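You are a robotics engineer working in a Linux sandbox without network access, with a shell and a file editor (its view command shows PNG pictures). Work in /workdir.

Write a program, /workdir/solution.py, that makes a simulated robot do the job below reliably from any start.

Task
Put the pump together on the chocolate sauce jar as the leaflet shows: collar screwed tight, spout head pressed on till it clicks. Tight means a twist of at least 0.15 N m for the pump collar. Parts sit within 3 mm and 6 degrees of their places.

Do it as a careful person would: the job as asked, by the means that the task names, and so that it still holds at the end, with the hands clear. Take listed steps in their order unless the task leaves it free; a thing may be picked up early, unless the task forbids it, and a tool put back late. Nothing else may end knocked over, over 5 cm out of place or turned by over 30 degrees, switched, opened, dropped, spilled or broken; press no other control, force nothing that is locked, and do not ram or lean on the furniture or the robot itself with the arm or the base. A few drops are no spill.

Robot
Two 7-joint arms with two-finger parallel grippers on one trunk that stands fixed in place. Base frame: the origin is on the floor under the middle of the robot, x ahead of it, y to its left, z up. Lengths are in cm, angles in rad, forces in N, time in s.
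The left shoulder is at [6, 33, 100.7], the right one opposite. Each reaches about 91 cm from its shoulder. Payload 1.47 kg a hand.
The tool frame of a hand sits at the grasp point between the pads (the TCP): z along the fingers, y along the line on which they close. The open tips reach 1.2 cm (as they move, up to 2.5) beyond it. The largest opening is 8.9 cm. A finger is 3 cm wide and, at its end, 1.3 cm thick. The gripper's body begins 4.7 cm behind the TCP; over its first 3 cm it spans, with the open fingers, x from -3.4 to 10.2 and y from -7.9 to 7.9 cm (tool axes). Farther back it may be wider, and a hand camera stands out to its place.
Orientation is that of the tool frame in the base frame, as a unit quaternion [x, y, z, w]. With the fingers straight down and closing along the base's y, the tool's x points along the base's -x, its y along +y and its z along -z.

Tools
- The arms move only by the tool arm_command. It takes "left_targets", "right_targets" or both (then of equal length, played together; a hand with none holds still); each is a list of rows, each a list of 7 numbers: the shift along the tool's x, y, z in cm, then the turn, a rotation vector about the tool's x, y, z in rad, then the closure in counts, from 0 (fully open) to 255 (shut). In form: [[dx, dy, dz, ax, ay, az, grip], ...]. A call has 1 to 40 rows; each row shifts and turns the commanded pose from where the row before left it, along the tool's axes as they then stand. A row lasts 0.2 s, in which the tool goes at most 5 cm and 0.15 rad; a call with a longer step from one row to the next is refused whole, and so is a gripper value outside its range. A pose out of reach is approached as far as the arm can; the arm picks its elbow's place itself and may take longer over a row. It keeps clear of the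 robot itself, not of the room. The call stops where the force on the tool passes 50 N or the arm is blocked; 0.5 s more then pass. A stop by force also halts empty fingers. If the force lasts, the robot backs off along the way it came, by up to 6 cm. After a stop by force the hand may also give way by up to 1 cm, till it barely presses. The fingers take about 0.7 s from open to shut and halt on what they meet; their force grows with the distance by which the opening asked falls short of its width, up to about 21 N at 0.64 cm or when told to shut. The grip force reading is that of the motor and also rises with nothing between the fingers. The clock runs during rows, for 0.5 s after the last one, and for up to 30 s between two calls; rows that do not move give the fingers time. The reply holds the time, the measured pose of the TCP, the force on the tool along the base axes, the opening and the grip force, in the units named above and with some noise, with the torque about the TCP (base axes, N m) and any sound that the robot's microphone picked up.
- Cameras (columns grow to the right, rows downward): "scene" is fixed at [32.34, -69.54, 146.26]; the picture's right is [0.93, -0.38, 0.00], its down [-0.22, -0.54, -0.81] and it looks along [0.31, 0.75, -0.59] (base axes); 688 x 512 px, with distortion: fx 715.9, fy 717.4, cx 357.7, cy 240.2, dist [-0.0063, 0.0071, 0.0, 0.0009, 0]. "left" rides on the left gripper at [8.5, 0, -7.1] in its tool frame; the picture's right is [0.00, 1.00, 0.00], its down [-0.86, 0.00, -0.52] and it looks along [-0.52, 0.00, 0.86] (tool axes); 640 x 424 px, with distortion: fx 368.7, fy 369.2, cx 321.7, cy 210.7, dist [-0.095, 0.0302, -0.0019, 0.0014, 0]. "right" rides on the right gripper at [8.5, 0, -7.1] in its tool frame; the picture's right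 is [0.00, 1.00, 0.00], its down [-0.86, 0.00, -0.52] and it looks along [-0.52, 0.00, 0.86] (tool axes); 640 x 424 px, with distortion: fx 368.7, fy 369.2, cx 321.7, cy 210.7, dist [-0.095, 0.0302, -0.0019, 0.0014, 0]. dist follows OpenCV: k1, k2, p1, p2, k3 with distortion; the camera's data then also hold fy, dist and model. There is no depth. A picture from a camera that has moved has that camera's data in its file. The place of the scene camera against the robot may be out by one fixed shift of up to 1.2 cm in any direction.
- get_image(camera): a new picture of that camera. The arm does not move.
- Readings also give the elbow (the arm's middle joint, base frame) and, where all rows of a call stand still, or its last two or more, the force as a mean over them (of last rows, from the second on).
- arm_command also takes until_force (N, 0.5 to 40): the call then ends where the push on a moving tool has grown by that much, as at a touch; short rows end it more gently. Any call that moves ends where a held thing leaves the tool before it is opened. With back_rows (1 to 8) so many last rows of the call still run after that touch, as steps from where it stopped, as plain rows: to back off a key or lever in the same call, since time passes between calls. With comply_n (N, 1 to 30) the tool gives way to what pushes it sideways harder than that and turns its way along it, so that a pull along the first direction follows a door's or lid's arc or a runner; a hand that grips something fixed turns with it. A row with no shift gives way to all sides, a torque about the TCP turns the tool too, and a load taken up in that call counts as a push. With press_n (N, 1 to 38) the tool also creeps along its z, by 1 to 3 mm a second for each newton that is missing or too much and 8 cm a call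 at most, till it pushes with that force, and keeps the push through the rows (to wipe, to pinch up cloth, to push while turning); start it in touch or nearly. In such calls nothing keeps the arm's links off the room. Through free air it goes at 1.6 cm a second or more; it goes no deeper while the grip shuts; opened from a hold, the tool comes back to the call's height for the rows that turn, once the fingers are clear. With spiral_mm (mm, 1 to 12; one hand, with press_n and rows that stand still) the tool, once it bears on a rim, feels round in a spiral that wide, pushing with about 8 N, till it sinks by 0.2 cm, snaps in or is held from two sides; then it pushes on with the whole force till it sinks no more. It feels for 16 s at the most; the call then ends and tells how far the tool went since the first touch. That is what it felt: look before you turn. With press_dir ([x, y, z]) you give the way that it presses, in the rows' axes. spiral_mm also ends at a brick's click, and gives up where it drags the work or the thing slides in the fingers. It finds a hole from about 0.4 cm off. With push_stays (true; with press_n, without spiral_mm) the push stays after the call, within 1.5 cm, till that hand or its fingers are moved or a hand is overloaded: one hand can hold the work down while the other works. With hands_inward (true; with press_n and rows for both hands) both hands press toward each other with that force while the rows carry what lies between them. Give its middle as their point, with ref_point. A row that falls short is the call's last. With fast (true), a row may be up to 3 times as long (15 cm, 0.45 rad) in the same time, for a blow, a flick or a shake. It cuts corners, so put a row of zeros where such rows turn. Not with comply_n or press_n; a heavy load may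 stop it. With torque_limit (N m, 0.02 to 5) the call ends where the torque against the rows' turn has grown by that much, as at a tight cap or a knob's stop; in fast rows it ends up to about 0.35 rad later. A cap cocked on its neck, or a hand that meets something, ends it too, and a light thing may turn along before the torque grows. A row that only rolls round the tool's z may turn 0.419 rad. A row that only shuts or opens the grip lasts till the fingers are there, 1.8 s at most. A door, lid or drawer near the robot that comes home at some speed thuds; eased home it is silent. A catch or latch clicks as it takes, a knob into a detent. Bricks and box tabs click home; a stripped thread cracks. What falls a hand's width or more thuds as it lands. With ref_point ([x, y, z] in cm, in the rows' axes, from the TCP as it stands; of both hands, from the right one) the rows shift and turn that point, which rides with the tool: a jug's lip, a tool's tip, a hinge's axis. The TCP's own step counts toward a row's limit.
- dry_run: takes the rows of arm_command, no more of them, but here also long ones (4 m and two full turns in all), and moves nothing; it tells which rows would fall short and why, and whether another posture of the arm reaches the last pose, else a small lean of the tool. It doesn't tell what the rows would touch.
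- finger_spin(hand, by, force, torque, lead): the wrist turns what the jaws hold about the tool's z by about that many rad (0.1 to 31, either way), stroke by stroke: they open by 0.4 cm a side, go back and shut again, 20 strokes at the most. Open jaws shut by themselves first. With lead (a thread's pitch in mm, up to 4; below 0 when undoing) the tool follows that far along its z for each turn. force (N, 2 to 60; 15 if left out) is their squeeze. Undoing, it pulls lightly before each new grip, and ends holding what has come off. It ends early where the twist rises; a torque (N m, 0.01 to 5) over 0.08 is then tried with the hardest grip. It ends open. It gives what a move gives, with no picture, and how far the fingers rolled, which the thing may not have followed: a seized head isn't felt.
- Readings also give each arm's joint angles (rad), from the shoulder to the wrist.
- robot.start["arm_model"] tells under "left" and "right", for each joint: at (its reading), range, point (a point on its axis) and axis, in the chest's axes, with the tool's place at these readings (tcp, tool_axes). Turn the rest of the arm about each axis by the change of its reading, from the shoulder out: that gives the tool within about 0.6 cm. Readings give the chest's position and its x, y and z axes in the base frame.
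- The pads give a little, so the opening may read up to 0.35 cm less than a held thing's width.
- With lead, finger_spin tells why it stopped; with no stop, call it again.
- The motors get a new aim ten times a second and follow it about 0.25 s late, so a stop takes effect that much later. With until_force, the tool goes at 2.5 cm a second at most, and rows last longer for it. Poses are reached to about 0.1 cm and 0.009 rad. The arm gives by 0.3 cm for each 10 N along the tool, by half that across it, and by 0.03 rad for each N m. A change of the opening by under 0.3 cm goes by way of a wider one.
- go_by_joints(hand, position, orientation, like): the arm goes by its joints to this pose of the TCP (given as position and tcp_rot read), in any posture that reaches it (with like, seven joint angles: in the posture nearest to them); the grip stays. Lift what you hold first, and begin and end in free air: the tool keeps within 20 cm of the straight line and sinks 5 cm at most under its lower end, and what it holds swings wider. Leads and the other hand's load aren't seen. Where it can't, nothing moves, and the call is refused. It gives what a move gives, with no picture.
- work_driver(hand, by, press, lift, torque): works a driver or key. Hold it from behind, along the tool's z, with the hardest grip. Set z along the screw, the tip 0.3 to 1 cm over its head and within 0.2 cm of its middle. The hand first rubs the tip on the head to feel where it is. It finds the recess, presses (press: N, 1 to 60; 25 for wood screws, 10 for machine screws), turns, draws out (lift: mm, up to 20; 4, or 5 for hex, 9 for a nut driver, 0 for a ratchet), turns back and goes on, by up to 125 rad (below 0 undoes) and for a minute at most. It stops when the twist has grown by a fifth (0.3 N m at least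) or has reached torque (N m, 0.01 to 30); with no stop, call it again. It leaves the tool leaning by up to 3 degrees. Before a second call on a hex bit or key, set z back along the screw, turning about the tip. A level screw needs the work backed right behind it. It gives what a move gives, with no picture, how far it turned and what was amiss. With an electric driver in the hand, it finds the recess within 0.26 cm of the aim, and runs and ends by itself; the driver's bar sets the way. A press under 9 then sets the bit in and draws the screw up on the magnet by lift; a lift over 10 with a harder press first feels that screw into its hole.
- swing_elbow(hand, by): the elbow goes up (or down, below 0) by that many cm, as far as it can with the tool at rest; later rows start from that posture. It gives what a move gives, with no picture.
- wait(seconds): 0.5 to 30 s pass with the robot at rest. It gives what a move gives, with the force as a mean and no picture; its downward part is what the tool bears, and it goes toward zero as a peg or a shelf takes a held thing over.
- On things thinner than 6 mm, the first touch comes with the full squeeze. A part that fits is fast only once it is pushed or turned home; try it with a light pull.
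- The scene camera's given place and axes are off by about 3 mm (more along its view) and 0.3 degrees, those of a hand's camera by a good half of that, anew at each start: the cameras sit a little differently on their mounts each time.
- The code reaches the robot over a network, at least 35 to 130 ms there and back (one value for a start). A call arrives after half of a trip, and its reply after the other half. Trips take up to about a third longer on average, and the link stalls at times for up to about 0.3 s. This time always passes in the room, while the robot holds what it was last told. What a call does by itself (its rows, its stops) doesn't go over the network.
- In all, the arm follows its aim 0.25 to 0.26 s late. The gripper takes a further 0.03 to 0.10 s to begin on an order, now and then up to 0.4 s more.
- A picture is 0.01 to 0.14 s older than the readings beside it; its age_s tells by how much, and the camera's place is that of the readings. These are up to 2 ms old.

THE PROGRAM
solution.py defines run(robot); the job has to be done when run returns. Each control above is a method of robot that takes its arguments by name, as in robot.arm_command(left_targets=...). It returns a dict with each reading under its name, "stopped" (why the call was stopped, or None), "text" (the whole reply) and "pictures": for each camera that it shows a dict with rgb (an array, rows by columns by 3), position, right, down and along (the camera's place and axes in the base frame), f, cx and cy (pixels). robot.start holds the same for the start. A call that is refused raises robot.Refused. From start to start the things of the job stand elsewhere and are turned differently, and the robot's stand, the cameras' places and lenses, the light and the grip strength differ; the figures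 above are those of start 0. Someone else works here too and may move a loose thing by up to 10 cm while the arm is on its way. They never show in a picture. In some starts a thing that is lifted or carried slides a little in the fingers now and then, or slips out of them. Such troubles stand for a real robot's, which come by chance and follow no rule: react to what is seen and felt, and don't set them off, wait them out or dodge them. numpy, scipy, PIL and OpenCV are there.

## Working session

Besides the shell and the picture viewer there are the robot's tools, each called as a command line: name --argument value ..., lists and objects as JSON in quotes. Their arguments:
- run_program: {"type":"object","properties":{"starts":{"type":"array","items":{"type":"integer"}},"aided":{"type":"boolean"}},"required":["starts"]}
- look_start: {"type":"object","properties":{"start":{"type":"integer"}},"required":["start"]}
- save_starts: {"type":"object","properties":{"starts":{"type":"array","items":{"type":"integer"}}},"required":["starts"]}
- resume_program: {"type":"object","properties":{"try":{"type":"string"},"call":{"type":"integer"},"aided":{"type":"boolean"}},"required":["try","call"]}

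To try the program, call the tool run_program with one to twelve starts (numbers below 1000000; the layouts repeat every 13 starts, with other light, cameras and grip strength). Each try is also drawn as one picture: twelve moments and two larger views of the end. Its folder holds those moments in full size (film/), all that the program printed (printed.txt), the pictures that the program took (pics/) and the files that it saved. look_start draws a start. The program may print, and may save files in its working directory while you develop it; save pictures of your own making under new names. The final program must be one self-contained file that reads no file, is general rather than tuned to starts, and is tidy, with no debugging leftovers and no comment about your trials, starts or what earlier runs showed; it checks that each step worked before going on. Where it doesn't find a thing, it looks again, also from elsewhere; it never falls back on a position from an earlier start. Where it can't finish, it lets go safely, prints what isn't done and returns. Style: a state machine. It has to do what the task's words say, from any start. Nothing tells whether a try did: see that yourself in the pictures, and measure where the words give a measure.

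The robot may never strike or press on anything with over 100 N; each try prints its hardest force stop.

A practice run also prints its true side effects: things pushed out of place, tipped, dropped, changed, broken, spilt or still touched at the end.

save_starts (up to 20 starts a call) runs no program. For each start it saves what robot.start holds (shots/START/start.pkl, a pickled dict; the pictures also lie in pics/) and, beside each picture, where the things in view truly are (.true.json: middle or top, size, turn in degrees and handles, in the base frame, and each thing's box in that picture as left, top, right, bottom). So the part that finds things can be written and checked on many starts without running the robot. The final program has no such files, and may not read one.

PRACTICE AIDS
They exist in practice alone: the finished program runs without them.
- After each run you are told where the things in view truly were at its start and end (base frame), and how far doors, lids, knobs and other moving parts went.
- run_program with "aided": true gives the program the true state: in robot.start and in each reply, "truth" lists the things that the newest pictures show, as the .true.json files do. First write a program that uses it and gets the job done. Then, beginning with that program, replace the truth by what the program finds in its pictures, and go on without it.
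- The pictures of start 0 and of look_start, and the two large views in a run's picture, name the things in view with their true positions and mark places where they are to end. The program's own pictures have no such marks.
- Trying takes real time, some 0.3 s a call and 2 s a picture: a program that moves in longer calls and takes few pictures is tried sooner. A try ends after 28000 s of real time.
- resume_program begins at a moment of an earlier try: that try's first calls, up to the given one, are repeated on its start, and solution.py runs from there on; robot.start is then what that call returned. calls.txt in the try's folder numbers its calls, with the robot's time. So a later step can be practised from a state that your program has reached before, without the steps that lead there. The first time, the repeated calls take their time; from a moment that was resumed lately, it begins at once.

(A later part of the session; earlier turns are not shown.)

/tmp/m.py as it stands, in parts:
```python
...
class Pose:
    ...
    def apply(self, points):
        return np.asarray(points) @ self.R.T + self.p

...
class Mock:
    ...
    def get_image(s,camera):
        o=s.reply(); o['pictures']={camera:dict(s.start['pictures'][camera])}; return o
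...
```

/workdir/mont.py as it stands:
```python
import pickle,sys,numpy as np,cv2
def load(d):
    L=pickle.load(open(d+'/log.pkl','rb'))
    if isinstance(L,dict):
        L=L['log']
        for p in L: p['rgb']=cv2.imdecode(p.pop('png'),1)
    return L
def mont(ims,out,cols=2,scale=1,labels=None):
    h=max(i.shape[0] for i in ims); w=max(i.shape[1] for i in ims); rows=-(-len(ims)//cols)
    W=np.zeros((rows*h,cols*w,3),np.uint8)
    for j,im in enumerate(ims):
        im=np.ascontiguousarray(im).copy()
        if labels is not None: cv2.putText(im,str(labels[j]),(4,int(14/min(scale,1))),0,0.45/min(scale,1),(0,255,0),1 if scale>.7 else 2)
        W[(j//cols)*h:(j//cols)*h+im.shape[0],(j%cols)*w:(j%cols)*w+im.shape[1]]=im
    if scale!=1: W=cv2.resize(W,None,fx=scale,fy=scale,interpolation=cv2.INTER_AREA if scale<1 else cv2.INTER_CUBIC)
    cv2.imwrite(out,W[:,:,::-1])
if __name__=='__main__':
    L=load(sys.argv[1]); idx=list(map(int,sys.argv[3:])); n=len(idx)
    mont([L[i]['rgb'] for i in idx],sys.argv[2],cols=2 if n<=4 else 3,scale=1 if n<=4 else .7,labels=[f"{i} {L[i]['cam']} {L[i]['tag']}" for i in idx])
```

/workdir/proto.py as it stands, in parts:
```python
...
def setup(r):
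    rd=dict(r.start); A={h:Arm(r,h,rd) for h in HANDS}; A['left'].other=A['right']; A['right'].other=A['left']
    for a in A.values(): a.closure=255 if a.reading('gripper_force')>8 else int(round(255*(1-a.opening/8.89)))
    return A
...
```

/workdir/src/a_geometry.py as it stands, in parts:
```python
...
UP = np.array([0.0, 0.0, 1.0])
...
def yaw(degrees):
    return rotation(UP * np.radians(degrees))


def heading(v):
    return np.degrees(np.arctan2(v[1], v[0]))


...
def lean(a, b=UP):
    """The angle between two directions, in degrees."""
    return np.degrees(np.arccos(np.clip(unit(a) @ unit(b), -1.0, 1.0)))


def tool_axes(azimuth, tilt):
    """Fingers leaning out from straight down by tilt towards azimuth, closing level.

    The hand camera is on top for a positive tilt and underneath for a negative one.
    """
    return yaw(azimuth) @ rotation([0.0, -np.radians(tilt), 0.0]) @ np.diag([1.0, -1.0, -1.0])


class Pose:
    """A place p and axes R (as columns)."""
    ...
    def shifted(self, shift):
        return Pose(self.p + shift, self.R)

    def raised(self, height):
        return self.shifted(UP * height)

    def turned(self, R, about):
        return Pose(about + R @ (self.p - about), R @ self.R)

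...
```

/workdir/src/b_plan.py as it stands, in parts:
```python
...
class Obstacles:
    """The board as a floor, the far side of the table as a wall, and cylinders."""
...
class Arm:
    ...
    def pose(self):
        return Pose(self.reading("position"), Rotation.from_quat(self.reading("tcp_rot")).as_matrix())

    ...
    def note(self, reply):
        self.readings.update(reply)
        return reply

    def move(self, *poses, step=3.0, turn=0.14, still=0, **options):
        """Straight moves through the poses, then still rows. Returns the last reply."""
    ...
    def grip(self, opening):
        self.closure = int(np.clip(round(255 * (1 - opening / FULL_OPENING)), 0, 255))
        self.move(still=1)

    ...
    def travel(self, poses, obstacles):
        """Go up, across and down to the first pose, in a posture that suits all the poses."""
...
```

resume_program --try "015_start0" --call 263 --aided true

```text
start 0: the program ran to its end; ended at 382 s after 27 calls; force stops 0; side effects: pump jar is still touched; pump collar is still touched; picture: runs/016_start0/film.png
truly, at the start (base frame, cm): pump barrel middle [67.7, -9.6, 76.3], turned 143.0 degrees; pump spring middle [55.9, 9.7, 76.8], turned -17.0 degrees; pump plunger middle [62.5, 20.0, 79.0], turned -90.0 degrees; pump collar middle [73.6, -24.6, 76.2], turned -16.0 degrees; spout head middle [56.0, 3.3, 76.3], turned -75.0 degrees; chocolate sauce jar middle [69.5, 6.0, 81.7], turned -90.0 degrees; sauce pump board middle [73.5, 6.0, 76.1], turned -90.0 degrees
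truly, at the end (base frame, cm): pump plunger middle [69.8, 6.5, 90.9], turned -100.0 degrees; pump collar middle [69.8, 6.5, 88.8], turned 27.0 degrees; spout head middle [56.0, 3.3, 76.3], turned -75.0 degrees; chocolate sauce jar middle [69.8, 6.5, 81.7], turned -99.0 degrees; sauce pump board middle [73.5, 6.0, 76.1], turned -90.0 degrees; sauce pump leaflet middle [110.4, 8.0, 87.3], turned -101.0 degrees
  #1 t=356.0 arm_c r 1  [69.73  6.17 89.64] az 27.3 tilt 53.6 F [4.3, 1.5, 14.1] M [0.1, -0.11, 0.06] w 6.57 0.3
  #2 t=357.2 arm_c r 3  [69.73  6.3  89.65] az 26.8 tilt 52.0 F [2.8, 1.6, 11.4] M [0.08, -0.12, 0.01] w 6.57 0.4
  #3 t=358.8 arm_c r 5  [69.72  6.3  89.65] az 26.8 tilt 52.0 F [2.4, 2.4, 12.6] M [0.1, -0.16, 0.03] w 6.57 0.5
  #4 t=360.7 arm_c r 1  [69.36  6.45 89.91] az 27.3 tilt 51.6 F [-5.9, -2.6, 15.8] M [0.26, 0.0, 0.1] w 4.67 19.6
  #5 t=362.2 arm_c r 5  [69.36  6.45 89.92] az 27.2 tilt 51.6 F [-6.1, -1.1, 15.9] M [0.22, -0.06, 0.11] w 4.67 21.0
  #6 t=364.6 arm_c r 9  [69.37  6.45 89.91] az 27.2 tilt 51.7 F [-4.7, -2.0, 21.6] M [0.09, 0.21, 0.11] w 4.67 20.1
       121.0 -108.0 [69.5, 6.5, 81.7]
  #7 t=366.3 arm_c r 5  [69.4   6.44 89.91] az 27.8 tilt 51.8 F [-5.5, -2.1, 21.0] M [0.12, 0.06, -0.19] w 4.67 20.6
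       122.0 -108.0 [69.5, 6.5, 81.7]
  #8 t=368.0 arm_c r 5  [69.48  6.42 89.91] az 28.7 tilt 51.9 F [-4.6, -1.6, 21.4] M [0.12, 0.1, -0.24] w 4.67 20.4
       121.0 -107.0 [69.6, 6.5, 81.7]
  #9 t=369.6 arm_c r 5  [69.53  6.41 89.9 ] az 29.4 tilt 52.1 F [-3.9, -1.0, 21.8] M [0.15, 0.03, -0.28] w 4.67 20.1
       122.0 -107.0 [69.6, 6.5, 81.7]
  #10 t=371.3 arm_c r 5  [69.59  6.41 89.91] az 30.3 tilt 52.2 F [-2.2, -0.3, 19.3] M [0.15, 0.06, -0.3] w 4.67 19.8
       122.0 -106.0 [69.7, 6.5, 81.7]
  #11 t=373.0 arm_c r 5  [69.63  6.41 89.92] az 31.4 tilt 52.1 F [0.5, 1.4, 18.9] M [0.36, 0.02, -0.4] w 4.67 20.0
       122.0 -105.0 [69.7, 6.5, 81.7]
  #12 t=374.6 arm_c r 5  [69.66  6.42 89.9 ] az 32.3 tilt 52.1 F [-0.4, 0.3, 19.2] M [0.34, 0.06, -0.33] w 4.67 20.1
       123.0 -105.0 [69.8, 6.5, 81.7]
  #13 t=376.3 arm_c r 5  [69.68  6.41 89.89] az 33.6 tilt 52.3 F [0.1, 1.4, 18.6] M [0.36, 0.02, -0.33] w 4.67 20.4
       123.0 -104.0 [69.8, 6.5, 81.7]
  #14 t=378.2 arm_c r 6  [69.76  6.39 89.91] az 36.4 tilt 52.2 F [-0.4, 0.5, 19.0] M [0.36, 0.07, -0.4] w 4.67 20.2
       123.0 -102.0 [69.8, 6.5, 81.7]
  #15 t=380.0 arm_c r 6  [69.75  6.39 89.91] az 39.5 tilt 52.2 F [0.8, 0.6, 18.5] M [0.47, 0.12, -0.32] w 4.67 20.2
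       125.0 -100.0 [69.8, 6.5, 81.7]
  #16 t=381.9 arm_c r 6  [69.78  6.39 89.92] az 42.4 tilt 52.2 F [1.6, 1.6, 20.8] M [0.42, 0.09, -0.28] w 4.67 20.1
       126.0 -99.0 [69.8, 6.5, 81.7]
```

```bash
cd /workdir && cat > p2.py <<'E'
def job(r):
    A=setup(r); L,a=A['left'],A['right']
    J=np.array([69.8,6.5,88.7]); obs=Obstacles(Z,95,[(J-UP*13.9,J-UP*1.6,5.6),(J,J+UP*6.6,.7)])
    def go(a,*poses): assert a.travel(list(poses),obs)
    def pic(c,tag): r.tag=tag; r.get_image(camera=c)
    def tr():
        o=r.r.get_image(camera='left'); print('      ',*[(t['name'][-6:],t['centre'],t['yaw'],t['tilt']) for t in o['truth'] if t['name'][-3:] in('ead','jar','ger')])
    a.move(a.aim.raised(.6)); a.grip(7); a.move(a.aim.shifted(-a.aim.axis*6)); a.aim=a.pose; pic('right','after')
    R=tool_axes(15,50); g=Pose([58.13,3.87,Z+3.2],R)
    a.move(g.raised(20),g.raised(7),still=2); pic('right','pregrasp'); a.aim=a.pose
    a.move(g,step=1,until_force=8); pic('right','at grasp'); a.grip(0); pic('right','gripped')
    a.move(g.raised(8)); pic('right','lifted'); a.move(g.raised(24))
    R=tool_axes(-9,50); g=Pose([69.8,6.5,95.2+3.2],R)
    a.move(g.raised(3),g.raised(1),still=2); a.aim=a.pose; pic('right','over'); pic('left','over')
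    a.move(g.raised(-3),step=.2,until_force=4,still=0); pic('left','in'); tr()
    for k in range(8):
        a.move(a.aim.raised(-.2),step=.1,still=4); tr()
    pic('left','pressed')
E
cat src/a_geometry.py src/b_plan.py dev.py proto.py p2.py > solution.py; tail -1 runs/016_start0/calls.txt
```

```text
290 381.9 s get_image
```

resume_program --try "016_start0" --call 290 --aided true

```text
start 0: the program ran to its end; ended at 418 s after 36 calls; force stops 0; side effects: pump head is still touched; pump head does not stay where it was left; picture: runs/017_start0/film.png
truly, at the start (base frame, cm): pump barrel middle [67.7, -9.6, 76.3], turned 143.0 degrees; pump spring middle [55.9, 9.7, 76.8], turned -17.0 degrees; pump plunger middle [62.5, 20.0, 79.0], turned -90.0 degrees; pump collar middle [73.6, -24.6, 76.2], turned -16.0 degrees; spout head middle [56.0, 3.3, 76.3], turned -75.0 degrees; chocolate sauce jar middle [69.5, 6.0, 81.7], turned -90.0 degrees; sauce pump board middle [73.5, 6.0, 76.1], turned -90.0 degrees
truly, at the end (base frame, cm): pump plunger middle [69.9, 6.6, 90.9], turned -101.0 degrees; pump collar middle [69.9, 6.5, 88.8], turned 28.0 degrees; spout head middle [67.8, 6.9, 95.9], turned -99.0 degrees; chocolate sauce jar middle [69.9, 6.5, 81.7], turned -101.0 degrees; sauce pump board middle [73.5, 6.0, 76.1], turned -90.0 degrees; sauce pump leaflet middle [110.4, 8.0, 87.3], turned -101.0 degrees
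w's line, as far along as the tool got
  #18 pic 7 left in ('lunger', [69.8, 6.5, 91.0], -101.0, 0) ('collar', [69.9, 6.5, 88.8], 28.0, 0) ('t head', [67.7, 6.9, 96.2], -99.0, 0) ('eaflet', [110.4, 8.0, 87.3], -101.0, 0)
       ('lunger', [69.8, 6.5, 91.0], -101.0, 0) ('t head', [67.7, 6.9, 96.2], -99.0, 0) ('ce jar', [69.9, 6.5, 81.7], -101.0, 0)
  #19 t=403.6 arm_c r 7  [69.77  6.58 97.83] az -9.0 tilt 49.9 F [-0.2, 0.7, 0.1] M [-0.01, -0.04, -0.02] w 3.72 21.0
       ('lunger', [69.9, 6.5, 90.9], -101.0, 0) ('t head', [67.7, 6.9, 96.1], -99.0, 0) ('ce jar', [69.9, 6.5, 81.7], -101.0, 0)
  #20 t=405.6 arm_c r 7  [69.77  6.6  97.82] az -8.9 tilt 49.9 F [0.0, -0.1, 2.9] M [0.0, 0.0, 0.01] w 3.72 21.1
       ('lunger', [69.9, 6.6, 90.9], -101.0, 0) ('t head', [67.7, 6.9, 96.1], -99.0, 0) ('ce jar', [69.9, 6.5, 81.7], -101.0, 0)
  #21 t=407.7 arm_c r 7  [69.8   6.54 97.81] az -8.9 tilt 50.1 F [-0.7, 0.7, 6.1] M [-0.04, -0.03, 0.0] w 3.72 20.4
       ('lunger', [69.9, 6.5, 90.9], -101.0, 0) ('t head', [67.7, 6.9, 96.1], -99.0, 0) ('ce jar', [69.9, 6.5, 81.7], -101.0, 0)
  #22 t=409.8 arm_c r 7  [69.84  6.57 97.78] az -8.9 tilt 50.1 F [0.1, -0.1, 6.5] M [-0.02, 0.02, 0.01] w 3.72 21.5
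       ('lunger', [69.9, 6.6, 90.9], -101.0, 0) ('t head', [67.8, 6.9, 96.1], -99.0, 0) ('ce jar', [69.9, 6.5, 81.7], -101.0, 0)
  #23 t=411.8 arm_c r 7  [69.87  6.62 97.74] az -9.0 tilt 50.2 F [-1.0, -1.5, 7.8] M [-0.04, 0.0, 0.0] w 3.72 20.9
       ('lunger', [69.9, 6.6, 90.9], -101.0, 1) ('t head', [67.8, 6.9, 96.0], -99.0, 0) ('ce jar', [69.9, 6.5, 81.7], -101.0, 0)
  #24 t=413.9 arm_c r 7  [69.84  6.61 97.69] az -9.0 tilt 50.3 F [-0.5, -0.8, 9.5] M [-0.09, 0.0, 0.01] w 3.72 20.8
       ('lunger', [69.9, 6.6, 90.9], -101.0, 1) ('t head', [67.8, 6.9, 96.0], -99.0, 0) ('ce jar', [69.9, 6.5, 81.7], -101.0, 0)
  #25 t=415.9 arm_c r 7  [69.86  6.63 97.65] az -9.1 tilt 50.3 F [0.0, -1.3, 11.0] M [-0.07, 0.03, -0.03] w 3.72 20.6
       ('lunger', [69.9, 6.6, 90.9], -101.0, 1) ('t head', [67.8, 7.0, 95.9], -99.0, 0) ('ce jar', [69.9, 6.5, 81.7], -101.0, 0)
  #26 t=418.0 arm_c r 7  [69.83  6.63 97.62] az -9.0 tilt 50.4 F [-0.1, -1.5, 11.5] M [-0.05, 0.01, -0.01] w 3.72 20.7
       ('lunger', [69.9, 6.6, 90.9], -101.0, 1) ('t head', [67.8, 6.9, 95.9], -99.0, 1) ('ce jar', [69.9, 6.5, 81.7], -101.0, 0)
  #27 pic 8 left pressed ('lunger', [69.9, 6.6, 90.9], -101.0, 1) ('collar', [69.9, 6.5, 88.8], 28.0, 0) ('t head', [67.8, 6.9, 95.9], -99.0, 1) ('eaflet', [110.4, 8.0, 87.3], -101.0, 0)
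```

```bash
cd /workdir && cut -c1-330 runs/017_start0/printed.txt | grep -v ' pic ' | head -24;  python3 mont.py runs/017_start0 v/a.png 0 1 3 5 6 8
```

```text
  #1 t=382.6 arm_c r 1  [69.77  6.41 89.92] az 42.5 tilt 52.1 F [3.4, 0.9, 14.5] M [0.49, -0.05, -0.13] w 4.66 20.2
  #2 t=384.0 arm_c r 1  [69.76  6.41 89.9 ] az 42.6 tilt 52.1 F [0.8, 0.2, -0.3] M [0.03, -0.02, -0.01] w 6.96 0.0
  #3 t=385.4 arm_c r 3  [65.95  2.84 92.19] az 43.0 tilt 50.3 F [-0.3, -0.2, 0.0] M [0.02, 0.01, 0.04] w 6.96 0.1
  #5 t=388.2 arm_c r 11  [58.24  3.9  85.14] az 15.0 tilt 50.0 F [0.4, 0.4, -0.5] M [-0.02, 0.01, 0.01] w 6.96 0.1
  #7 t=391.8 arm_c r 8 {'until_force': 8} [58.04  3.94 78.06] az 15.0 tilt 50.0 F [-0.9, 1.0, 0.0] M [0.01, -0.02, -0.04] w 6.96 0.0
  #9 t=393.1 arm_c r 1  [58.04  3.91 78.06] az 15.0 tilt 50.0 F [0.1, -1.0, -0.2] M [0.01, -0.01, 0.05] w 3.72 21.2
  #11 t=394.5 arm_c r 3  [58.09  3.95 85.92] az 15.0 tilt 50.0 F [0.8, -0.1, -0.3] M [0.02, -0.02, 0.0] w 3.72 21.7
  #13 t=396.5 arm_c r 6  [ 58.34   3.92 101.83] az 15.0 tilt 50.0 F [0.0, 0.3, -0.7] M [0.02, -0.01, 0.03] w 3.72 20.9
  #14 t=398.6 arm_c r 7  [69.91  6.45 99.17] az -9.0 tilt 50.0 F [0.3, 0.3, 0.0] M [-0.01, 0.0, 0.03] w 3.72 21.3
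  #17 t=401.4 arm_c r 19 {'until_force': 4} [69.75  6.57 97.84] az -9.0 tilt 49.8 F [-0.1, 1.2, 0.0] M [0.0, 0.0, 0.02] w 3.72 21.5 stopped in row 10 (right hand): the force on the tool changed by as much as was asked; the commanded pose now lies on the row's line, as far along as the tool got
       ('lunger', [69.8, 6.5, 91.0], -101.0, 0) ('t head', [67.7, 6.9, 96.2], -99.0, 0) ('ce jar', [69.9, 6.5, 81.7], -101.0, 0)
  #19 t=403.6 arm_c r 7  [69.77  6.58 97.83] az -9.0 tilt 49.9 F [-0.2, 0.7, 0.1] M [-0.01, -0.04, -0.02] w 3.72 21.0
       ('lunger', [69.9, 6.5, 90.9], -101.0, 0) ('t head', [67.7, 6.9, 96.1], -99.0, 0) ('ce jar', [69.9, 6.5, 81.7], -101.0, 0)
  #20 t=405.6 arm_c r 7  [69.77  6.6  97.82] az -8.9 tilt 49.9 F [0.0, -0.1, 2.9] M [0.0, 0.0, 0.01] w 3.72 21.1
       ('lunger', [69.9, 6.6, 90.9], -101.0, 0) ('t head', [67.7, 6.9, 96.1], -99.0, 0) ('ce jar', [69.9, 6.5, 81.7], -101.0, 0)
  #21 t=407.7 arm_c r 7  [69.8   6.54 97.81] az -8.9 tilt 50.1 F [-0.7, 0.7, 6.1] M [-0.04, -0.03, 0.0] w 3.72 20.4
       ('lunger', [69.9, 6.5, 90.9], -101.0, 0) ('t head', [67.7, 6.9, 96.1], -99.0, 0) ('ce jar', [69.9, 6.5, 81.7], -101.0, 0)
  #22 t=409.8 arm_c r 7  [69.84  6.57 97.78] az -8.9 tilt 50.1 F [0.1, -0.1, 6.5] M [-0.02, 0.02, 0.01] w 3.72 21.5
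       ('lunger', [69.9, 6.6, 90.9], -101.0, 0) ('t head', [67.8, 6.9, 96.1], -99.0, 0) ('ce jar', [69.9, 6.5, 81.7], -101.0, 0)
  #23 t=411.8 arm_c r 7  [69.87  6.62 97.74] az -9.0 tilt 50.2 F [-1.0, -1.5, 7.8] M [-0.04, 0.0, 0.0] w 3.72 20.9
       ('lunger', [69.9, 6.6, 90.9], -101.0, 1) ('t head', [67.8, 6.9, 96.0], -99.0, 0) ('ce jar', [69.9, 6.5, 81.7], -101.0, 0)
  #24 t=413.9 arm_c r 7  [69.84  6.61 97.69] az -9.0 tilt 50.3 F [-0.5, -0.8, 9.5] M [-0.09, 0.0, 0.01] w 3.72 20.8
       ('lunger', [69.9, 6.6, 90.9], -101.0, 1) ('t head', [67.8, 6.9, 96.0], -99.0, 0) ('ce jar', [69.9, 6.5, 81.7], -101.0, 0)
  #25 t=415.9 arm_c r 7  [69.86  6.63 97.65] az -9.1 tilt 50.3 F [0.0, -1.3, 11.0] M [-0.07, 0.03, -0.03] w 3.72 20.6
```

View /workdir/v/a.png

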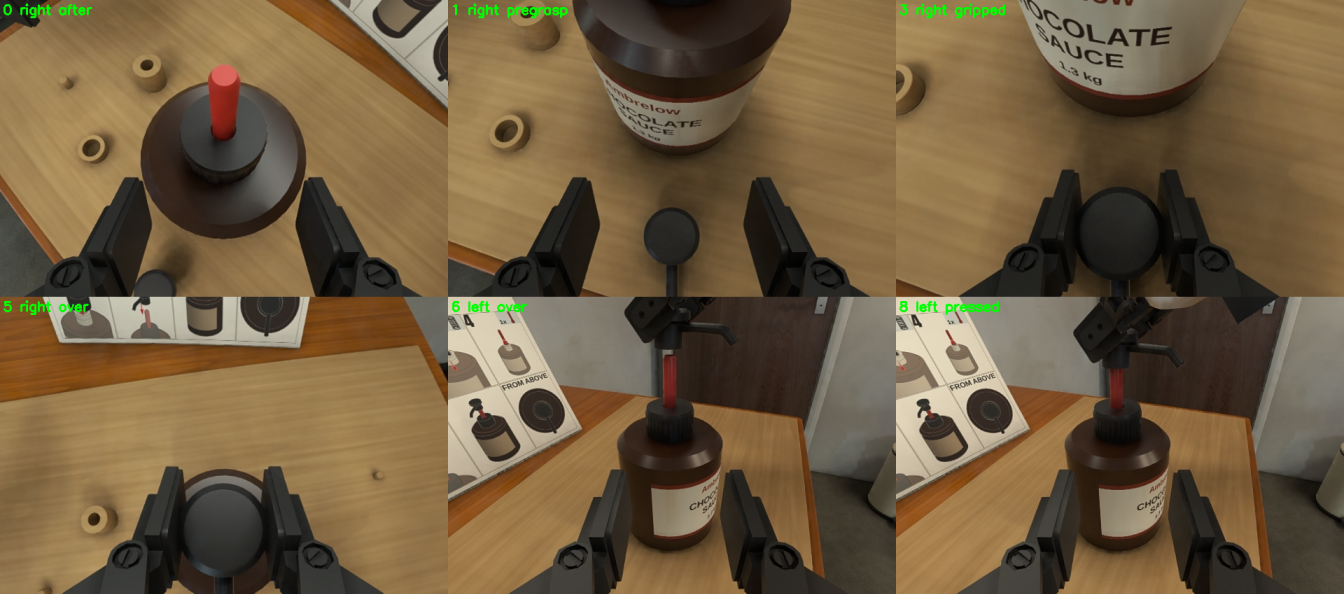

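```bash
cd /workdir && cat > p2.py <<'E'
def job(r):
    A=setup(r); L,a=A['left'],A['right']
    def pic(c,tag): r.tag=tag; r.get_image(camera=c)
    def tr():
        o=r.r.get_image(camera='left'); print('      ',*[(t['name'][-6:],t['centre'],t['yaw'],t['tilt']) for t in o['truth'] if t['name'][-3:] in('ead','ger')])
    r.wait(seconds=2)
    for k in range(7):
        o=a.move(a.aim.raised(-.3),step=.1,still=2); tr()
    print(o['text'][-700:], [k for k in o if not k.startswith(('left','right'))])
    pic('left','pressed')
E
cat src/a_geometry.py src/b_plan.py dev.py proto.py p2.py > solution.py; tail -1 runs/017_start0/calls.txt
```

```text
326 418.2 s get_image
```

resume_program --try "017_start0" --call 326 --aided true

```text
start 0: the program ran to its end; ended at 432 s after 16 calls; force stops 0; side effects: pump head is still touched; picture: runs/018_start0/film.png
truly, at the start (base frame, cm): pump barrel middle [67.7, -9.6, 76.3], turned 143.0 degrees; pump spring middle [55.9, 9.7, 76.8], turned -17.0 degrees; pump plunger middle [62.5, 20.0, 79.0], turned -90.0 degrees; pump collar middle [73.6, -24.6, 76.2], turned -16.0 degrees; spout head middle [56.0, 3.3, 76.3], turned -75.0 degrees; chocolate sauce jar middle [69.5, 6.0, 81.7], turned -90.0 degrees; sauce pump board middle [73.5, 6.0, 76.1], turned -90.0 degrees
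truly, at the end (base frame, cm): pump plunger middle [69.9, 6.6, 90.9], turned -101.0 degrees; pump collar middle [69.9, 6.5, 88.8], turned 28.0 degrees; spout head middle [67.8, 7.0, 95.5], turned -98.0 degrees; chocolate sauce jar middle [69.9, 6.5, 81.7], turned -101.0 degrees; sauce pump board middle [73.5, 6.0, 76.1], turned -90.0 degrees; sauce pump leaflet middle [110.4, 8.0, 87.3], turned -101.0 degrees
97.6 ] az -9.1 tilt 50.3 F [-1.7, -0.7, 11.9] M [-0.02, 0.01, -0.04] w 3.78 21.2
  #2 t=422.1 arm_c r 5  [69.81  6.59 97.22] az -9.1 tilt 50.2 F [-0.3, -0.6, 10.2] M [-0.02, -0.01, 0.02] w 3.78 20.8 heard: snap
       ('lunger', [69.9, 6.6, 90.9], -101.0, 1) ('t head', [67.7, 6.9, 95.5], -99.0, 0)
  #3 t=423.8 arm_c r 5  [69.83  6.6  97.21] az -9.0 tilt 50.4 F [0.4, -1.4, 15.2] M [-0.02, -0.02, -0.01] w 3.78 21.1
       ('lunger', [69.9, 6.6, 90.9], -101.0, 1) ('t head', [67.8, 6.9, 95.5], -99.0, 1)
  #4 t=425.5 arm_c r 5  [69.84  6.63 97.2 ] az -9.1 tilt 50.6 F [-0.8, -1.1, 18.2] M [-0.03, 0.02, 0.01] w 3.78 21.1
       ('lunger', [69.9, 6.6, 90.9], -101.0, 1) ('t head', [67.8, 6.9, 95.5], -99.0, 1)
  #5 t=427.2 arm_c r 5  [69.83  6.64 97.19] az -8.9 tilt 50.6 F [-2.6, -2.1, 20.8] M [-0.07, -0.01, 0.04] w 3.78 20.9
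       ('lunger', [69.9, 6.6, 90.9], -101.0, 1) ('t head', [67.8, 7.0, 95.5], -99.0, 1)
  #6 t=428.9 arm_c r 5  [69.9   6.65 97.05] az -9.0 tilt 50.8 F [-0.7, -2.0, 22.3] M [-0.06, 0.0, -0.04] w 3.78 20.8
       ('lunger', [69.9, 6.6, 90.9], -101.0, 1) ('t head', [67.8, 7.0, 95.5], -99.0, 1)
  #7 t=430.5 arm_c r 5  [69.89  6.69 96.75] az -8.8 tilt 50.8 F [-0.5, -1.0, 22.1] M [-0.05, -0.02, 0.05] w 3.78 20.6
       ('lunger', [69.9, 6.6, 90.9], -101.0, 1) ('t head', [67.8, 7.0, 95.5], -98.0, 1)
  #8 t=432.2 arm_c r 5  [69.92  6.7  96.44] az -8.8 tilt 50.8 F [-0.5, -2.2, 21.3] M [-0.05, 0.02, 0.0] w 3.78 20.8
       ('lunger', [69.9, 6.6, 90.9], -101.0, 1) ('t head', [67.8, 7.0, 95.5], -98.0, 1)
t_moment: [0.0, 0.02, -0.02]
left_width: 4.48
left_gripper_force: 0.1
left_joint angles: [-0.702, 1.292, 0.719, 1.349, -2.094, -1.094, 0.759]
left_elbow: [30.47, 49.35, 104.91]
right_position: [69.92, 6.7, 96.44]
right_tcp_rot: [0.9, -0.073, 0.428, 0.026]
right_wrist_force: [-0.5, -2.2, 21.3]
right_mean force: [-0.57, -1.62, 21.53]
right_moment: [-0.05, 0.02, 0.0]
right_width: 3.78
right_gripper_force: 20.8
right_joint angles: [1.126, 0.747, -0.651, 1.449, -0.497, 0.496, 1.29]
right_elbow: [18.98, -13.31, 119.36]
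right joints allow a turn about the tool's z of: [2.618, -4.538]
chest position: [-0.05, -0.02, 100.72]
chest axes: [[1.0, 0.0, 0.0005], [0.0, 1.0, 0.0001], [-0.0005, -0.0001, 1.0]] ['stopped', 'text', 'clock', 'chest position', 'chest axes', 'truth', 'pictures']
  #9 pic 0 left pressed ('lunger', [69.9, 6.6, 90.9], -101.0, 1) ('collar', [69.9, 6.5, 88.8], 28.0, 0) ('t head', [67.8, 7.0, 95.5], -98.0, 1) ('eaflet', [110.4, 8.0, 87.3], -101.0, 0)
```

```bash
cd /workdir && cat > p2.py <<'E'
def job(r):
    A=setup(r); L,a=A['left'],A['right']
    def tr():
        o=r.r.get_image(camera='left'); T={t['name'][-3:]:t for t in o['truth']}; print('      ',T['lar']['yaw']-T['jar']['yaw'],T['jar']['yaw'],T['jar']['centre'])
    g=Pose([69.53,5.95,90.7],tool_axes(70,52))
    for i in range(2): a.aim=a.pose; a.move(g,still=2)
    a.grip(0); a.move(still=3)
    d=(a.pose.R.T@-UP).tolist()
    a.move(still=8,press_n=12,press_dir=d,push_stays=True); tr()
    for lim in (.15,.2,.25,.3,.35):
        a.move(a.aim.turned(yaw(-30 if lim<.16 else -6),a.aim.p),turn=.02,press_n=12,press_dir=d,torque_limit=lim,push_stays=True); tr()
    a.move(still=3); 
    for lim in (.15,.2,.25):
        a.move(a.aim.turned(yaw(4),a.aim.p),turn=.02,press_n=14,press_dir=d,torque_limit=lim,push_stays=True); tr()
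E
cat src/a_geometry.py src/b_plan.py dev.py proto.py p2.py > solution.py
```

```text
(no output)
```

resume_program --try "014_start0" --call 233 --aided true

```text
start 0: the program ran to its end; ended at 348 s after 23 calls; force stops 0; side effects: pump collar is still touched; picture: runs/019_start0/film.png
truly, at the start (base frame, cm): pump barrel middle [67.7, -9.6, 76.3], turned 143.0 degrees; pump spring middle [55.9, 9.7, 76.8], turned -17.0 degrees; pump plunger middle [62.5, 20.0, 79.0], turned -90.0 degrees; pump collar middle [73.6, -24.6, 76.2], turned -16.0 degrees; spout head middle [56.0, 3.3, 76.3], turned -75.0 degrees; chocolate sauce jar middle [69.5, 6.0, 81.7], turned -90.0 degrees; sauce pump board middle [73.5, 6.0, 76.1], turned -90.0 degrees
truly, at the end (base frame, cm): pump plunger middle [70.0, 6.3, 90.9], turned -92.0 degrees; pump collar middle [70.0, 6.3, 88.8], turned 31.0 degrees; spout head middle [56.0, 3.3, 76.3], turned -75.0 degrees; chocolate sauce jar middle [70.0, 6.3, 81.7], turned -91.0 degrees; sauce pump board middle [73.5, 6.0, 76.1], turned -90.0 degrees; sauce pump leaflet middle [110.4, 8.0, 87.3], turned -101.0 degrees
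2.0, -3.0, 12.0] M [-0.07, 0.1, -0.03] w 4.64 21.1
       148.0 -92.0 [69.6, 6.0, 81.7]
  #6 t=336.1 arm_c r 27 {'press_n': 12, 'torque_limit': 0.15} [69.54  6.   90.51] az 46.2 tilt 53.2 F [0.5, -0.2, 0.2] M [-0.1, -0.11, -0.07] w 4.64 20.3 stopped in row 22 (right hand): the torque grew by the amount asked; the commanded pose is now the measured one
       125.0 -93.0 [69.6, 6.0, 81.7]
  #7 t=337.2 arm_c r 6 {'press_n': 12, 'torque_limit': 0.2} [69.54  5.99 90.5 ] az 45.4 tilt 53.6 F [0.0, 1.0, 0.3] M [-0.01, 0.03, -0.19] w 4.64 20.6 stopped in row 3 (right hand): the torque grew by the amount asked; the commanded pose is now the measured one
       124.0 -93.0 [69.6, 6.0, 81.7]
  #8 t=338.4 arm_c r 6 {'press_n': 12, 'torque_limit': 0.25} [69.53  5.99 90.49] az 44.7 tilt 54.0 F [-0.4, 1.1, 0.2] M [0.01, 0.03, -0.11] w 4.64 20.3 stopped in row 3 (right hand): the torque grew by the amount asked; the commanded pose is now the measured one
       124.0 -93.0 [69.6, 6.0, 81.7]
  #9 t=339.7 arm_c r 6 {'press_n': 12, 'torque_limit': 0.3} [69.52  5.99 90.48] az 43.7 tilt 54.6 F [-0.8, 0.7, 0.0] M [-0.1, -0.06, 0.03] w 4.64 20.4 stopped in row 3 (right hand): the torque grew by the amount asked; the commanded pose is now the measured one
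       123.0 -93.0 [69.6, 6.0, 81.7]
  #10 t=341.9 arm_c r 6 {'press_n': 12, 'torque_limit': 0.35} [69.56  6.12 90.47] az 40.2 tilt 55.4 F [-0.8, 0.0, 0.2] M [-0.03, 0.05, -0.11] w 4.64 20.9 stopped in row 6 (right hand): the torque grew by the amount asked; the commanded pose is now the measured one
       121.0 -95.0 [69.6, 6.2, 81.7]
  #11 t=343.2 arm_c r 3  [69.56  6.12 90.47] az 40.4 tilt 55.4 F [-0.7, -0.7, -0.1] M [0.0, 0.01, 0.01] w 4.64 20.9
  #12 t=344.1 arm_c r 4 {'press_n': 14, 'torque_limit': 0.15} [69.58  6.09 90.46] az 40.6 tilt 55.7 F [0.3, -1.0, -0.3] M [0.04, 0.0, 0.15] w 4.64 20.6 stopped in row 2 (right hand): the torque grew by the amount asked; the commanded pose is now the measured one
       121.0 -95.0 [69.7, 6.1, 81.7]
  #13 t=345.9 arm_c r 4 {'press_n': 14, 'torque_limit': 0.2} [69.77  6.14 90.43] az 43.1 tilt 56.3 F [1.6, 0.8, 0.3] M [0.03, -0.04, -0.13] w 4.64 20.4 stopped in row 4 (right hand): the torque grew by the amount asked; the commanded pose is now the measured one
       121.0 -93.0 [69.8, 6.2, 81.7]
  #14 t=347.8 arm_c r 4 {'press_n': 14, 'torque_limit': 0.25} [69.99  6.25 90.39] az 46.5 tilt 57.3 F [-2.9, -2.2, 13.2] M [-0.11, 0.02, -0.16] w 4.64 20.9
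       122.0 -91.0 [70.0, 6.3, 81.7]
```

```bash
cd /workdir && cut -c1-330 runs/019_start0/printed.txt | head -9
```

```text
  #1 t=324.2 arm_c r 3  [69.4   6.   90.63] az 70.2 tilt 51.7 F [0.3, 0.2, -1.1] M [0.01, -0.01, -0.05] w 6.5 0.1
  #2 t=325.3 arm_c r 3  [69.52  5.96 90.65] az 69.7 tilt 51.7 F [0.3, -0.4, 0.5] M [0.0, 0.0, 0.02] w 6.5 0.2
  #3 t=327.0 arm_c r 1  [69.55  5.91 90.61] az 69.6 tilt 52.2 F [2.9, 0.4, -0.6] M [-0.01, -0.02, 0.0] w 4.64 20.8
  #4 t=328.3 arm_c r 3  [69.55  5.91 90.61] az 69.6 tilt 52.2 F [2.5, -1.0, 0.5] M [-0.02, 0.01, -0.02] w 4.64 20.4
  #5 t=330.5 arm_c r 8 {'press_n': 12} [69.55  5.91 90.6 ] az 69.6 tilt 52.7 F [-2.0, -3.0, 12.0] M [-0.07, 0.1, -0.03] w 4.64 21.1
       148.0 -92.0 [69.6, 6.0, 81.7]
  #6 t=336.1 arm_c r 27 {'press_n': 12, 'torque_limit': 0.15} [69.54  6.   90.51] az 46.2 tilt 53.2 F [0.5, -0.2, 0.2] M [-0.1, -0.11, -0.07] w 4.64 20.3 stopped in row 22 (right hand): the torque grew by the amount asked; the commanded pose is now the measured one
       125.0 -93.0 [69.6, 6.0, 81.7]
  #7 t=337.2 arm_c r 6 {'press_n': 12, 'torque_limit': 0.2} [69.54  5.99 90.5 ] az 45.4 tilt 53.6 F [0.0, 1.0, 0.3] M [-0.01, 0.03, -0.19] w 4.64 20.6 stopped in row 3 (right hand): the torque grew by the amount asked; the commanded pose is now the measured one
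```

```bash
cd /workdir && cat > p2.py <<'E'
def job(r):
    A=setup(r); L,a=A['left'],A['right']; import builtins
    a.robot=r.r
    def tr(tag):
        M=[];F=[]
        for i in range(3):
            o=a.note(r.r.wait(seconds=.5)); M.append(o['right_moment']); F.append(o['right_wrist_force'])
        o=r.r.get_image(camera='left'); T={t['name'][-3:]:t for t in o['truth']}; P=a.pose
        print(tag,'az %.1f t %.1f'%(heading(P.R[:,1])+90,lean(P.axis,-UP)),P.p,np.mean(F,0).round(0),np.array(M)[:,2],T['lar']['yaw']-T['jar']['yaw'],T['jar']['yaw'])
    g=Pose([69.53,5.95,90.7],tool_axes(70,52))
    for i in range(2): a.aim=a.pose; a.move(g,still=2)
    a.grip(0); a.move(still=3)
    at=lambda az,dz: Pose(g.p-UP*dz,tool_axes(az,52))
    a.move(at(70,1.5),step=.2); a.move(at(52,1.5),turn=.05); tr(52)
    for az in (50,48,47,46,45,44,43,42,41,40,38,36): a.move(at(az,1.5)); tr(az)
    for az in (38,40,42,44,46,49,52): a.move(at(az,1.8)); tr(az)
E
cat src/a_geometry.py src/b_plan.py dev.py proto.py p2.py > solution.py
```

```text
(no output)
```

resume_program --try "014_start0" --call 233 --aided true

```text
start 0: the program ran to its end; ended at 415 s after 105 calls; force stops 0; side effects: pump jar is still touched; pump collar is still touched; picture: runs/020_start0/film.png
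truly, at the start (base frame, cm): pump barrel middle [67.7, -9.6, 76.3], turned 143.0 degrees; pump spring middle [55.9, 9.7, 76.8], turned -17.0 degrees; pump plunger middle [62.5, 20.0, 79.0], turned -90.0 degrees; pump collar middle [73.6, -24.6, 76.2], turned -16.0 degrees; spout head middle [56.0, 3.3, 76.3], turned -75.0 degrees; chocolate sauce jar middle [69.5, 6.0, 81.7], turned -90.0 degrees; sauce pump board middle [73.5, 6.0, 76.1], turned -90.0 degrees
truly, at the end (base frame, cm): pump plunger middle [69.6, 6.1, 90.9], turned -86.0 degrees; pump collar middle [69.6, 6.1, 88.8], turned 36.0 degrees; spout head middle [56.0, 3.4, 76.3], turned -75.0 degrees; chocolate sauce jar middle [69.6, 6.1, 81.7], turned -85.0 degrees; sauce pump board middle [73.5, 6.0, 76.1], turned -90.0 degrees; sauce pump leaflet middle [110.4, 8.0, 87.3], turned -101.0 degrees
52 az 52.0 t 52.7 [69.62  6.06 90.43] [-4. -5. 16.] [0.   0.03 0.03] 129.0 -92.0
50 az 50.0 t 53.1 [69.62  6.07 90.39] [-1. -3. 15.] [0.01 0.04 0.03] 127.0 -92.0
48 az 48.0 t 53.0 [69.66  6.09 90.34] [-1. -3. 15.] [0.06 0.05 0.05] 125.0 -92.0
47 az 47.1 t 53.0 [69.66  6.1  90.34] [ 0. -3. 14.] [0.09 0.06 0.06] 125.0 -93.0
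46 az 46.2 t 53.0 [69.66  6.11 90.34] [ 2. -1. 13.] [0.17 0.09 0.07] 125.0 -93.0
45 az 45.0 t 52.9 [69.66  6.11 90.32] [ 2. -1. 14.] [0.15 0.05 0.08] 124.0 -93.0
44 az 44.2 t 52.9 [69.65  6.11 90.32] [ 2. -0. 13.] [0.2  0.12 0.1 ] 123.0 -93.0
43 az 42.9 t 53.0 [69.65  6.12 90.28] [ 2. -2. 13.] [0.12 0.09 0.06] 122.0 -93.0
42 az 41.8 t 53.0 [69.65  6.12 90.21] [ 0. -1. 12.] [0.21 0.14 0.15] 121.0 -93.0
41 az 41.1 t 52.7 [69.62  6.11 90.16] [ 1. -0. 12.] [0.2  0.15 0.1 ] 120.0 -93.0
40 az 40.1 t 52.6 [69.61  6.12 90.04] [ 1. -1. 10.] [0.32 0.02 0.2 ] 121.0 -94.0
38 az 38.1 t 52.7 [69.55  6.11 89.95] [ 1. -1.  9.] [-0.05  0.13  0.15] 120.0 -95.0
36 az 36.1 t 52.5 [69.56  6.15 89.92] [-2. -0.  9.] [-0.12  0.23 -0.25] 120.0 -97.0
38 az 37.8 t 52.7 [69.6   6.12 89.91] [-0. -1. 11.] [-0.1   0.39  0.27] 120.0 -96.0
40 az 39.7 t 53.1 [69.65  6.12 89.92] [-0. -1. 11.] [ 0.17  0.3  -0.22] 120.0 -95.0
42 az 41.7 t 52.9 [69.7  6.1 89.9] [ 1. -0. 10.] [-0.25 -0.29 -0.25] 120.0 -93.0
44 az 43.7 t 53.0 [69.74  6.12 89.89] [ 1. -1. 11.] [-0.11 -0.04 -0.32] 121.0 -92.0
46 az 45.4 t 52.9 [69.75  6.14 89.9 ] [ 1. -0. 11.] [-0.24 -0.21 -0.18] 121.0 -90.0
49 az 48.5 t 52.8 [69.72  6.18 89.91] [ 2.  1. 10.] [-0.21 -0.21 -0.23] 122.0 -88.0
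52 az 51.5 t 53.0 [69.65  6.19 89.89] [ 2.  2. 11.] [-0.17 -0.1  -0.15] 121.0 -85.0
```

```bash
cd /workdir && cat > p2.py <<'E'
def job(r):
    A=setup(r); L,a=A['left'],A['right']
    def tr():
        o=r.r.get_image(camera='left'); print('      ',*[(t['name'][-6:],t['centre'],t['yaw'],t['tilt']) for t in o['truth'] if t['name'][-3:] in('ead','ger','jar')])
    a.grip(5.5); g=Pose([69.85,6.6,97.3],tool_axes(-9,50)); a.move(g.raised(2),still=1)
    for i in range(2): a.aim=a.pose; a.move(g,still=2)
    a.grip(0); tr()
    a.move(g.turned(yaw(20),g.p),turn=.05,torque_limit=.1); tr()
    a.move(g.turned(yaw(60),g.p),turn=.1,torque_limit=.1); tr()
    a.move(g,turn=.1,torque_limit=.1); tr()
    a.move(g.raised(2.5),step=.2,until_force=4); tr()
    a.move(g,step=.3); a.grip(5.5); tr(); a.move(g.raised(5)); tr()
E
cat src/a_geometry.py src/b_plan.py dev.py proto.py p2.py > solution.py; sed -n 327,330p runs/018_start0/calls.txt
```

```text
327 420.6 s wait
328 422.1 s arm_command
329 422.2 s get_image
330 423.8 s arm_command
```

resume_program --try "018_start0" --call 329 --aided true

```text
start 0: the program ran to its end; ended at 442 s after 19 calls; force stops 0; side effects: none; picture: runs/021_start0/film.png
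truly, at the start (base frame, cm): pump barrel middle [67.7, -9.6, 76.3], turned 143.0 degrees; pump spring middle [55.9, 9.7, 76.8], turned -17.0 degrees; pump plunger middle [62.5, 20.0, 79.0], turned -90.0 degrees; pump collar middle [73.6, -24.6, 76.2], turned -16.0 degrees; spout head middle [56.0, 3.3, 76.3], turned -75.0 degrees; chocolate sauce jar middle [69.5, 6.0, 81.7], turned -90.0 degrees; sauce pump board middle [73.5, 6.0, 76.1], turned -90.0 degrees
truly, at the end (base frame, cm): pump plunger middle [69.9, 6.5, 90.9], turned -101.0 degrees; pump collar middle [69.9, 6.5, 88.8], turned 28.0 degrees; spout head middle [67.8, 6.8, 95.6], turned -99.0 degrees; chocolate sauce jar middle [69.9, 6.5, 81.7], turned -101.0 degrees; sauce pump board middle [73.5, 6.0, 76.1], turned -90.0 degrees; sauce pump leaflet middle [110.4, 8.0, 87.3], turned -101.0 degrees
[69.77  6.61 98.24] az -8.9 tilt 49.5 F [0.7, 0.1, 0.0] M [-0.01, 0.02, -0.01] w 5.54 0.0
  #3 t=425.8 arm_c r 3  [69.79  6.57 97.29] az -9.0 tilt 50.1 F [0.0, 0.2, 0.3] M [0.02, -0.03, 0.02] w 5.54 0.1
  #4 t=426.9 arm_c r 3  [69.89  6.54 97.27] az -9.0 tilt 50.1 F [0.1, -0.6, 0.7] M [0.0, -0.04, 0.02] w 5.54 0.1
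  #5 t=428.5 arm_c r 1  [69.89  6.53 97.28] az -9.0 tilt 50.1 F [-0.3, 1.1, -1.4] M [0.02, 0.0, -0.01] w 3.73 21.5
       ('lunger', [69.9, 6.5, 90.9], -101.0, 0) ('t head', [67.7, 6.9, 95.5], -99.0, 1) ('ce jar', [69.9, 6.5, 81.7], -101.0, 0)
  #6 t=430.6 arm_c r 7 {'torque_limit': 0.1} [69.95  6.68 97.32] az 10.7 tilt 50.2 F [0.0, 0.3, -0.1] M [0.0, 0.02, -0.01] w 3.73 21.5
       ('lunger', [69.9, 6.6, 91.0], -82.0, 2) ('t head', [67.8, 6.3, 95.6], -79.0, 0) ('ce jar', [69.9, 6.5, 81.7], -101.0, 0)
  #7 t=431.7 arm_c r 7 {'torque_limit': 0.1} [70.03  6.52 97.35] az 14.8 tilt 50.1 F [0.3, -1.0, 0.2] M [0.0, 0.01, 0.02] w 3.73 21.4 stopped in row 3 (right hand): the torque grew by the amount asked; the commanded pose is now the measured one
       ('lunger', [69.9, 6.5, 91.0], -77.0, 1) ('t head', [67.9, 6.0, 95.6], -75.0, 0) ('ce jar', [69.9, 6.5, 81.7], -101.0, 0)
  #8 t=433.7 arm_c r 5 {'torque_limit': 0.1} [69.75  6.71 97.32] az -8.8 tilt 50.3 F [0.9, -0.5, 1.3] M [-0.08, -0.06, -0.01] w 3.73 21.3
       ('lunger', [69.8, 6.6, 91.0], -101.0, 2) ('t head', [67.6, 7.0, 95.6], -98.0, 1) ('ce jar', [69.9, 6.5, 81.7], -101.0, 0)
  #9 t=436.9 arm_c r 13 {'until_force': 4} [69.89  6.68 98.99] az -8.7 tilt 50.2 F [0.8, -0.8, -1.9] M [-0.03, 0.0, -0.03] w 3.73 20.7 stopped in row 12 (right hand): the force on the tool changed by as much as was asked; the commanded pose now lies on the row's line, as far along as the tool got
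       ('lunger', [69.9, 6.6, 92.6], -101.0, 1) ('t head', [67.7, 7.0, 97.2], -98.0, 1) ('ce jar', [69.9, 6.5, 81.7], -101.0, 0)
  #10 t=439.5 arm_c r 6  [69.85  6.68 97.41] az -8.6 tilt 50.1 F [0.3, 0.6, -0.7] M [-0.02, 0.01, -0.01] w 3.73 20.8
  #11 t=440.5 arm_c r 1  [69.87  6.72 97.45] az -9.2 tilt 50.1 F [0.4, 0.0, 0.1] M [0.03, -0.03, -0.01] w 5.53 0.0
       ('lunger', [69.9, 6.5, 90.9], -101.0, 0) ('t head', [67.8, 6.8, 95.6], -99.0, 2) ('ce jar', [69.9, 6.5, 81.7], -101.0, 0)
  #12 t=441.6 arm_c r 2  [ 69.82   6.76 102.45] az -9.2 tilt 50.1 F [0.1, 0.4, -0.8] M [-0.02, -0.03, -0.02] w 5.53 0.0
       ('lunger', [69.9, 6.5, 90.9], -101.0, 0) ('t head', [67.8, 6.8, 95.6], -99.0, 2) ('ce jar', [69.9, 6.5, 81.7], -101.0, 0)
```

```bash
cd /workdir && cat > src/c_parts.py <<'E'
# ---------------------------------------------------------------------------
# The things of the job. A thing's frame sits at the middle of its lower end, with z up
# as it is fitted; x points along the spout, or to the middle of the jar's label.
# ---------------------------------------------------------------------------


def turned_profile(*profile):
    """Cones (foot, top, foot radius, top radius) for a profile of (height, radius) pairs."""
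    return [(UP * h0, UP * h1, r0, r1) for (h0, r0), (h1, r1) in zip(profile, profile[1:]) if h1 > h0]


@dataclass(frozen=True)
class Hold:
    """A way to hold a part: the fingers' tilt, and where they cross its axis and how deep."""
    tilt: float
    height: float
    depth: float
    width: float
    cost: float = 0.0

    def tool(self, azimuth):
        R = tool_axes(azimuth, self.tilt)
        return Pose(UP * self.height - R[:, 2] * self.depth, R)


@dataclass(eq=False)
class Thing:
    name: str
    colour: str
    cones: list
    rests: list = field(default_factory=list)  # (lean of the axis, height of the origin) on the board
    holds: list = field(default_factory=list)
    seat: float = 0.0  # height of the origin over the jar's foot, once fitted
    entry: float = 0.0  # the same height where it first meets the pump

    @property
    def length(self):
        return max(top[2] for _, top, _, _ in self.cones)

    def cylinders(self, pose):
        return [(pose.apply(foot), pose.apply(top), max(r0, r1)) for foot, top, r0, r1 in self.cones]

    def spheres(self, pose):
        return np.array([[*pose.apply(foot + (top - foot) * s), max(r0, r1)]
                         for foot, top, r0, r1 in self.cones
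                         for s in np.linspace(0, 1, 2 + int(np.linalg.norm(top - foot) / 2.5))])


NECK_TOP = 13.9
THREAD_PITCH = 0.3
THREAD_LENGTH = 0.9
SPOUT = [(np.array([1.0, 0, 2.0]), np.array([5.0, 0, 2.0]), 0.38, 0.38),
         (np.array([5.0, 0, 2.0]), np.array([6.1, 0, 1.1]), 0.38, 0.33)]

JAR = Thing("jar", "brown", turned_profile((0, 5.6), (10.6, 5.6), (11.4, 5.0), (11.8, 3.6), (12.3, 2.0)))
NECK = Thing("neck", "white", turned_profile((12.3, 1.78), (NECK_TOP, 1.78)))
BARREL = Thing(
    "barrel", "white",
    turned_profile((0, 0.45), (0.5, 0.7), (3.7, 0.7), (4.9, 1.42), (11.3, 1.42), (11.3, 1.8), (12.3, 1.8)),
    rests=[(87, 1.2)],
    holds=[Hold(90, 9.4, 1.4, 2.8), Hold(75, 9.1, 1.2, 2.8, 0.1), Hold(60, 8.6, 0.9, 2.8, 0.3),
           Hold(90, 9.4, 1.9, 2.8, 0.4), Hold(105, 9.1, 1.6, 2.8, 0.6),
           Hold(90, 12.0, 1.3, 3.55, 0.5), Hold(70, 12.0, 1.2, 3.55, 0.5), Hold(50, 12.1, 0.8, 3.55, 0.6)],
    seat=2.6, entry=NECK_TOP)
SPRING = Thing(
    "spring", "metal", turned_profile((0, 0.9), (4.0, 0.9)),
    rests=[(0, 0), (90, 0.9)],
    holds=[Hold(50, 4.3, 0, 1.77), Hold(35, 4.5, 0, 1.77, 0.4), Hold(65, 4.0, 0, 1.77, 0.4),
           Hold(90, 3.6, 1.95, 1.77, 0.6), Hold(75, 3.7, 1.9, 1.77, 0.7)],
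    seat=7.9, entry=14.9)
PLUNGER = Thing(
    "plunger", "red", turned_profile((0, 1.0), (1.1, 1.0), (1.1, 0.575), (8.2, 0.575), (8.5, 0.42)),
    rests=[(0, 0), (93, 1.0)],
    holds=[Hold(50, 7.6, 0, 1.13), Hold(35, 7.8, 0, 1.13, 0.4), Hold(65, 7.4, 0, 1.13, 0.3),
           Hold(90, 6.3, 2.1, 1.13, 0.6), Hold(75, 6.3, 2.05, 1.13, 0.7)],
    seat=11.9, entry=14.9)
COLLAR = Thing(
    "collar", "dark", turned_profile((0, 2.4), (2.9, 2.4)),
    rests=[(0, 0), (90, 2.4), (180, 2.9)],
    holds=[Hold(52, 3.1, 0, 4.75), Hold(62, 2.9, 0, 4.75, 0.3), Hold(52, 3.8, 0, 4.75, 0.6),
           Hold(90, 2.0, 0.3, 4.75, 0.8), Hold(70, 2.4, 0.3, 4.75, 0.8)],
    seat=12.55, entry=20.4)
HEAD = Thing(
    "spout head", "dark", turned_profile((0, 1.1), (2.0, 1.1), (2.0, 1.9), (2.85, 1.9), (3.1, 1.7)) + SPOUT,
    rests=[(0, 0), (180, 3.1)],
    holds=[Hold(50, 3.2, 0, 3.75), Hold(35, 3.3, 0, 3.75, 0.4), Hold(62, 3.1, 0, 3.75, 0.3)],
    seat=19.15, entry=20.4)
PARTS = (BARREL, SPRING, PLUNGER, COLLAR, HEAD)


E
python3 - <<'E'
import pickle,numpy as np
s=pickle.load(open('/workdir/shots/0/start.pkl','rb'))
print(s['arm_model']['left']['range']); print(s['arm_model']['right']['range']); print({k:v for k,v in s['pictures']['left'].items() if k!='rgb'})
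E
```

```text
[[-3.05433, 3.05433], [-2.02458, 2.05949], [-3.05433, 3.05433], [-0.05236, 3.15905], [-3.05433, 3.05433], [-1.65806, 3.10669], [-3.05433, 3.05433]]
[[-3.05433, 3.05433], [-2.02458, 2.05949], [-3.05433, 3.05433], [-0.05236, 3.15905], [-3.05433, 3.05433], [-1.65806, 3.10669], [-3.05433, 3.05433]]
{'position': array([ 35.18,  15.15, 111.38]), 'right': array([ 1.e-04,  1.e+00, -1.e-04]), 'down': array([0.8563, 0.    , 0.5165]), 'along': array([ 5.165e-01, -1.000e-04, -8.563e-01]), 'f': 368.7, 'cx': 321.7, 'cy': 210.7, 'fy': 369.2, 'dist': array([-0.095 ,  0.0302, -0.0019,  0.0014,  0.    ]), 'model': 'radial', 'age_s': 0.044}
```

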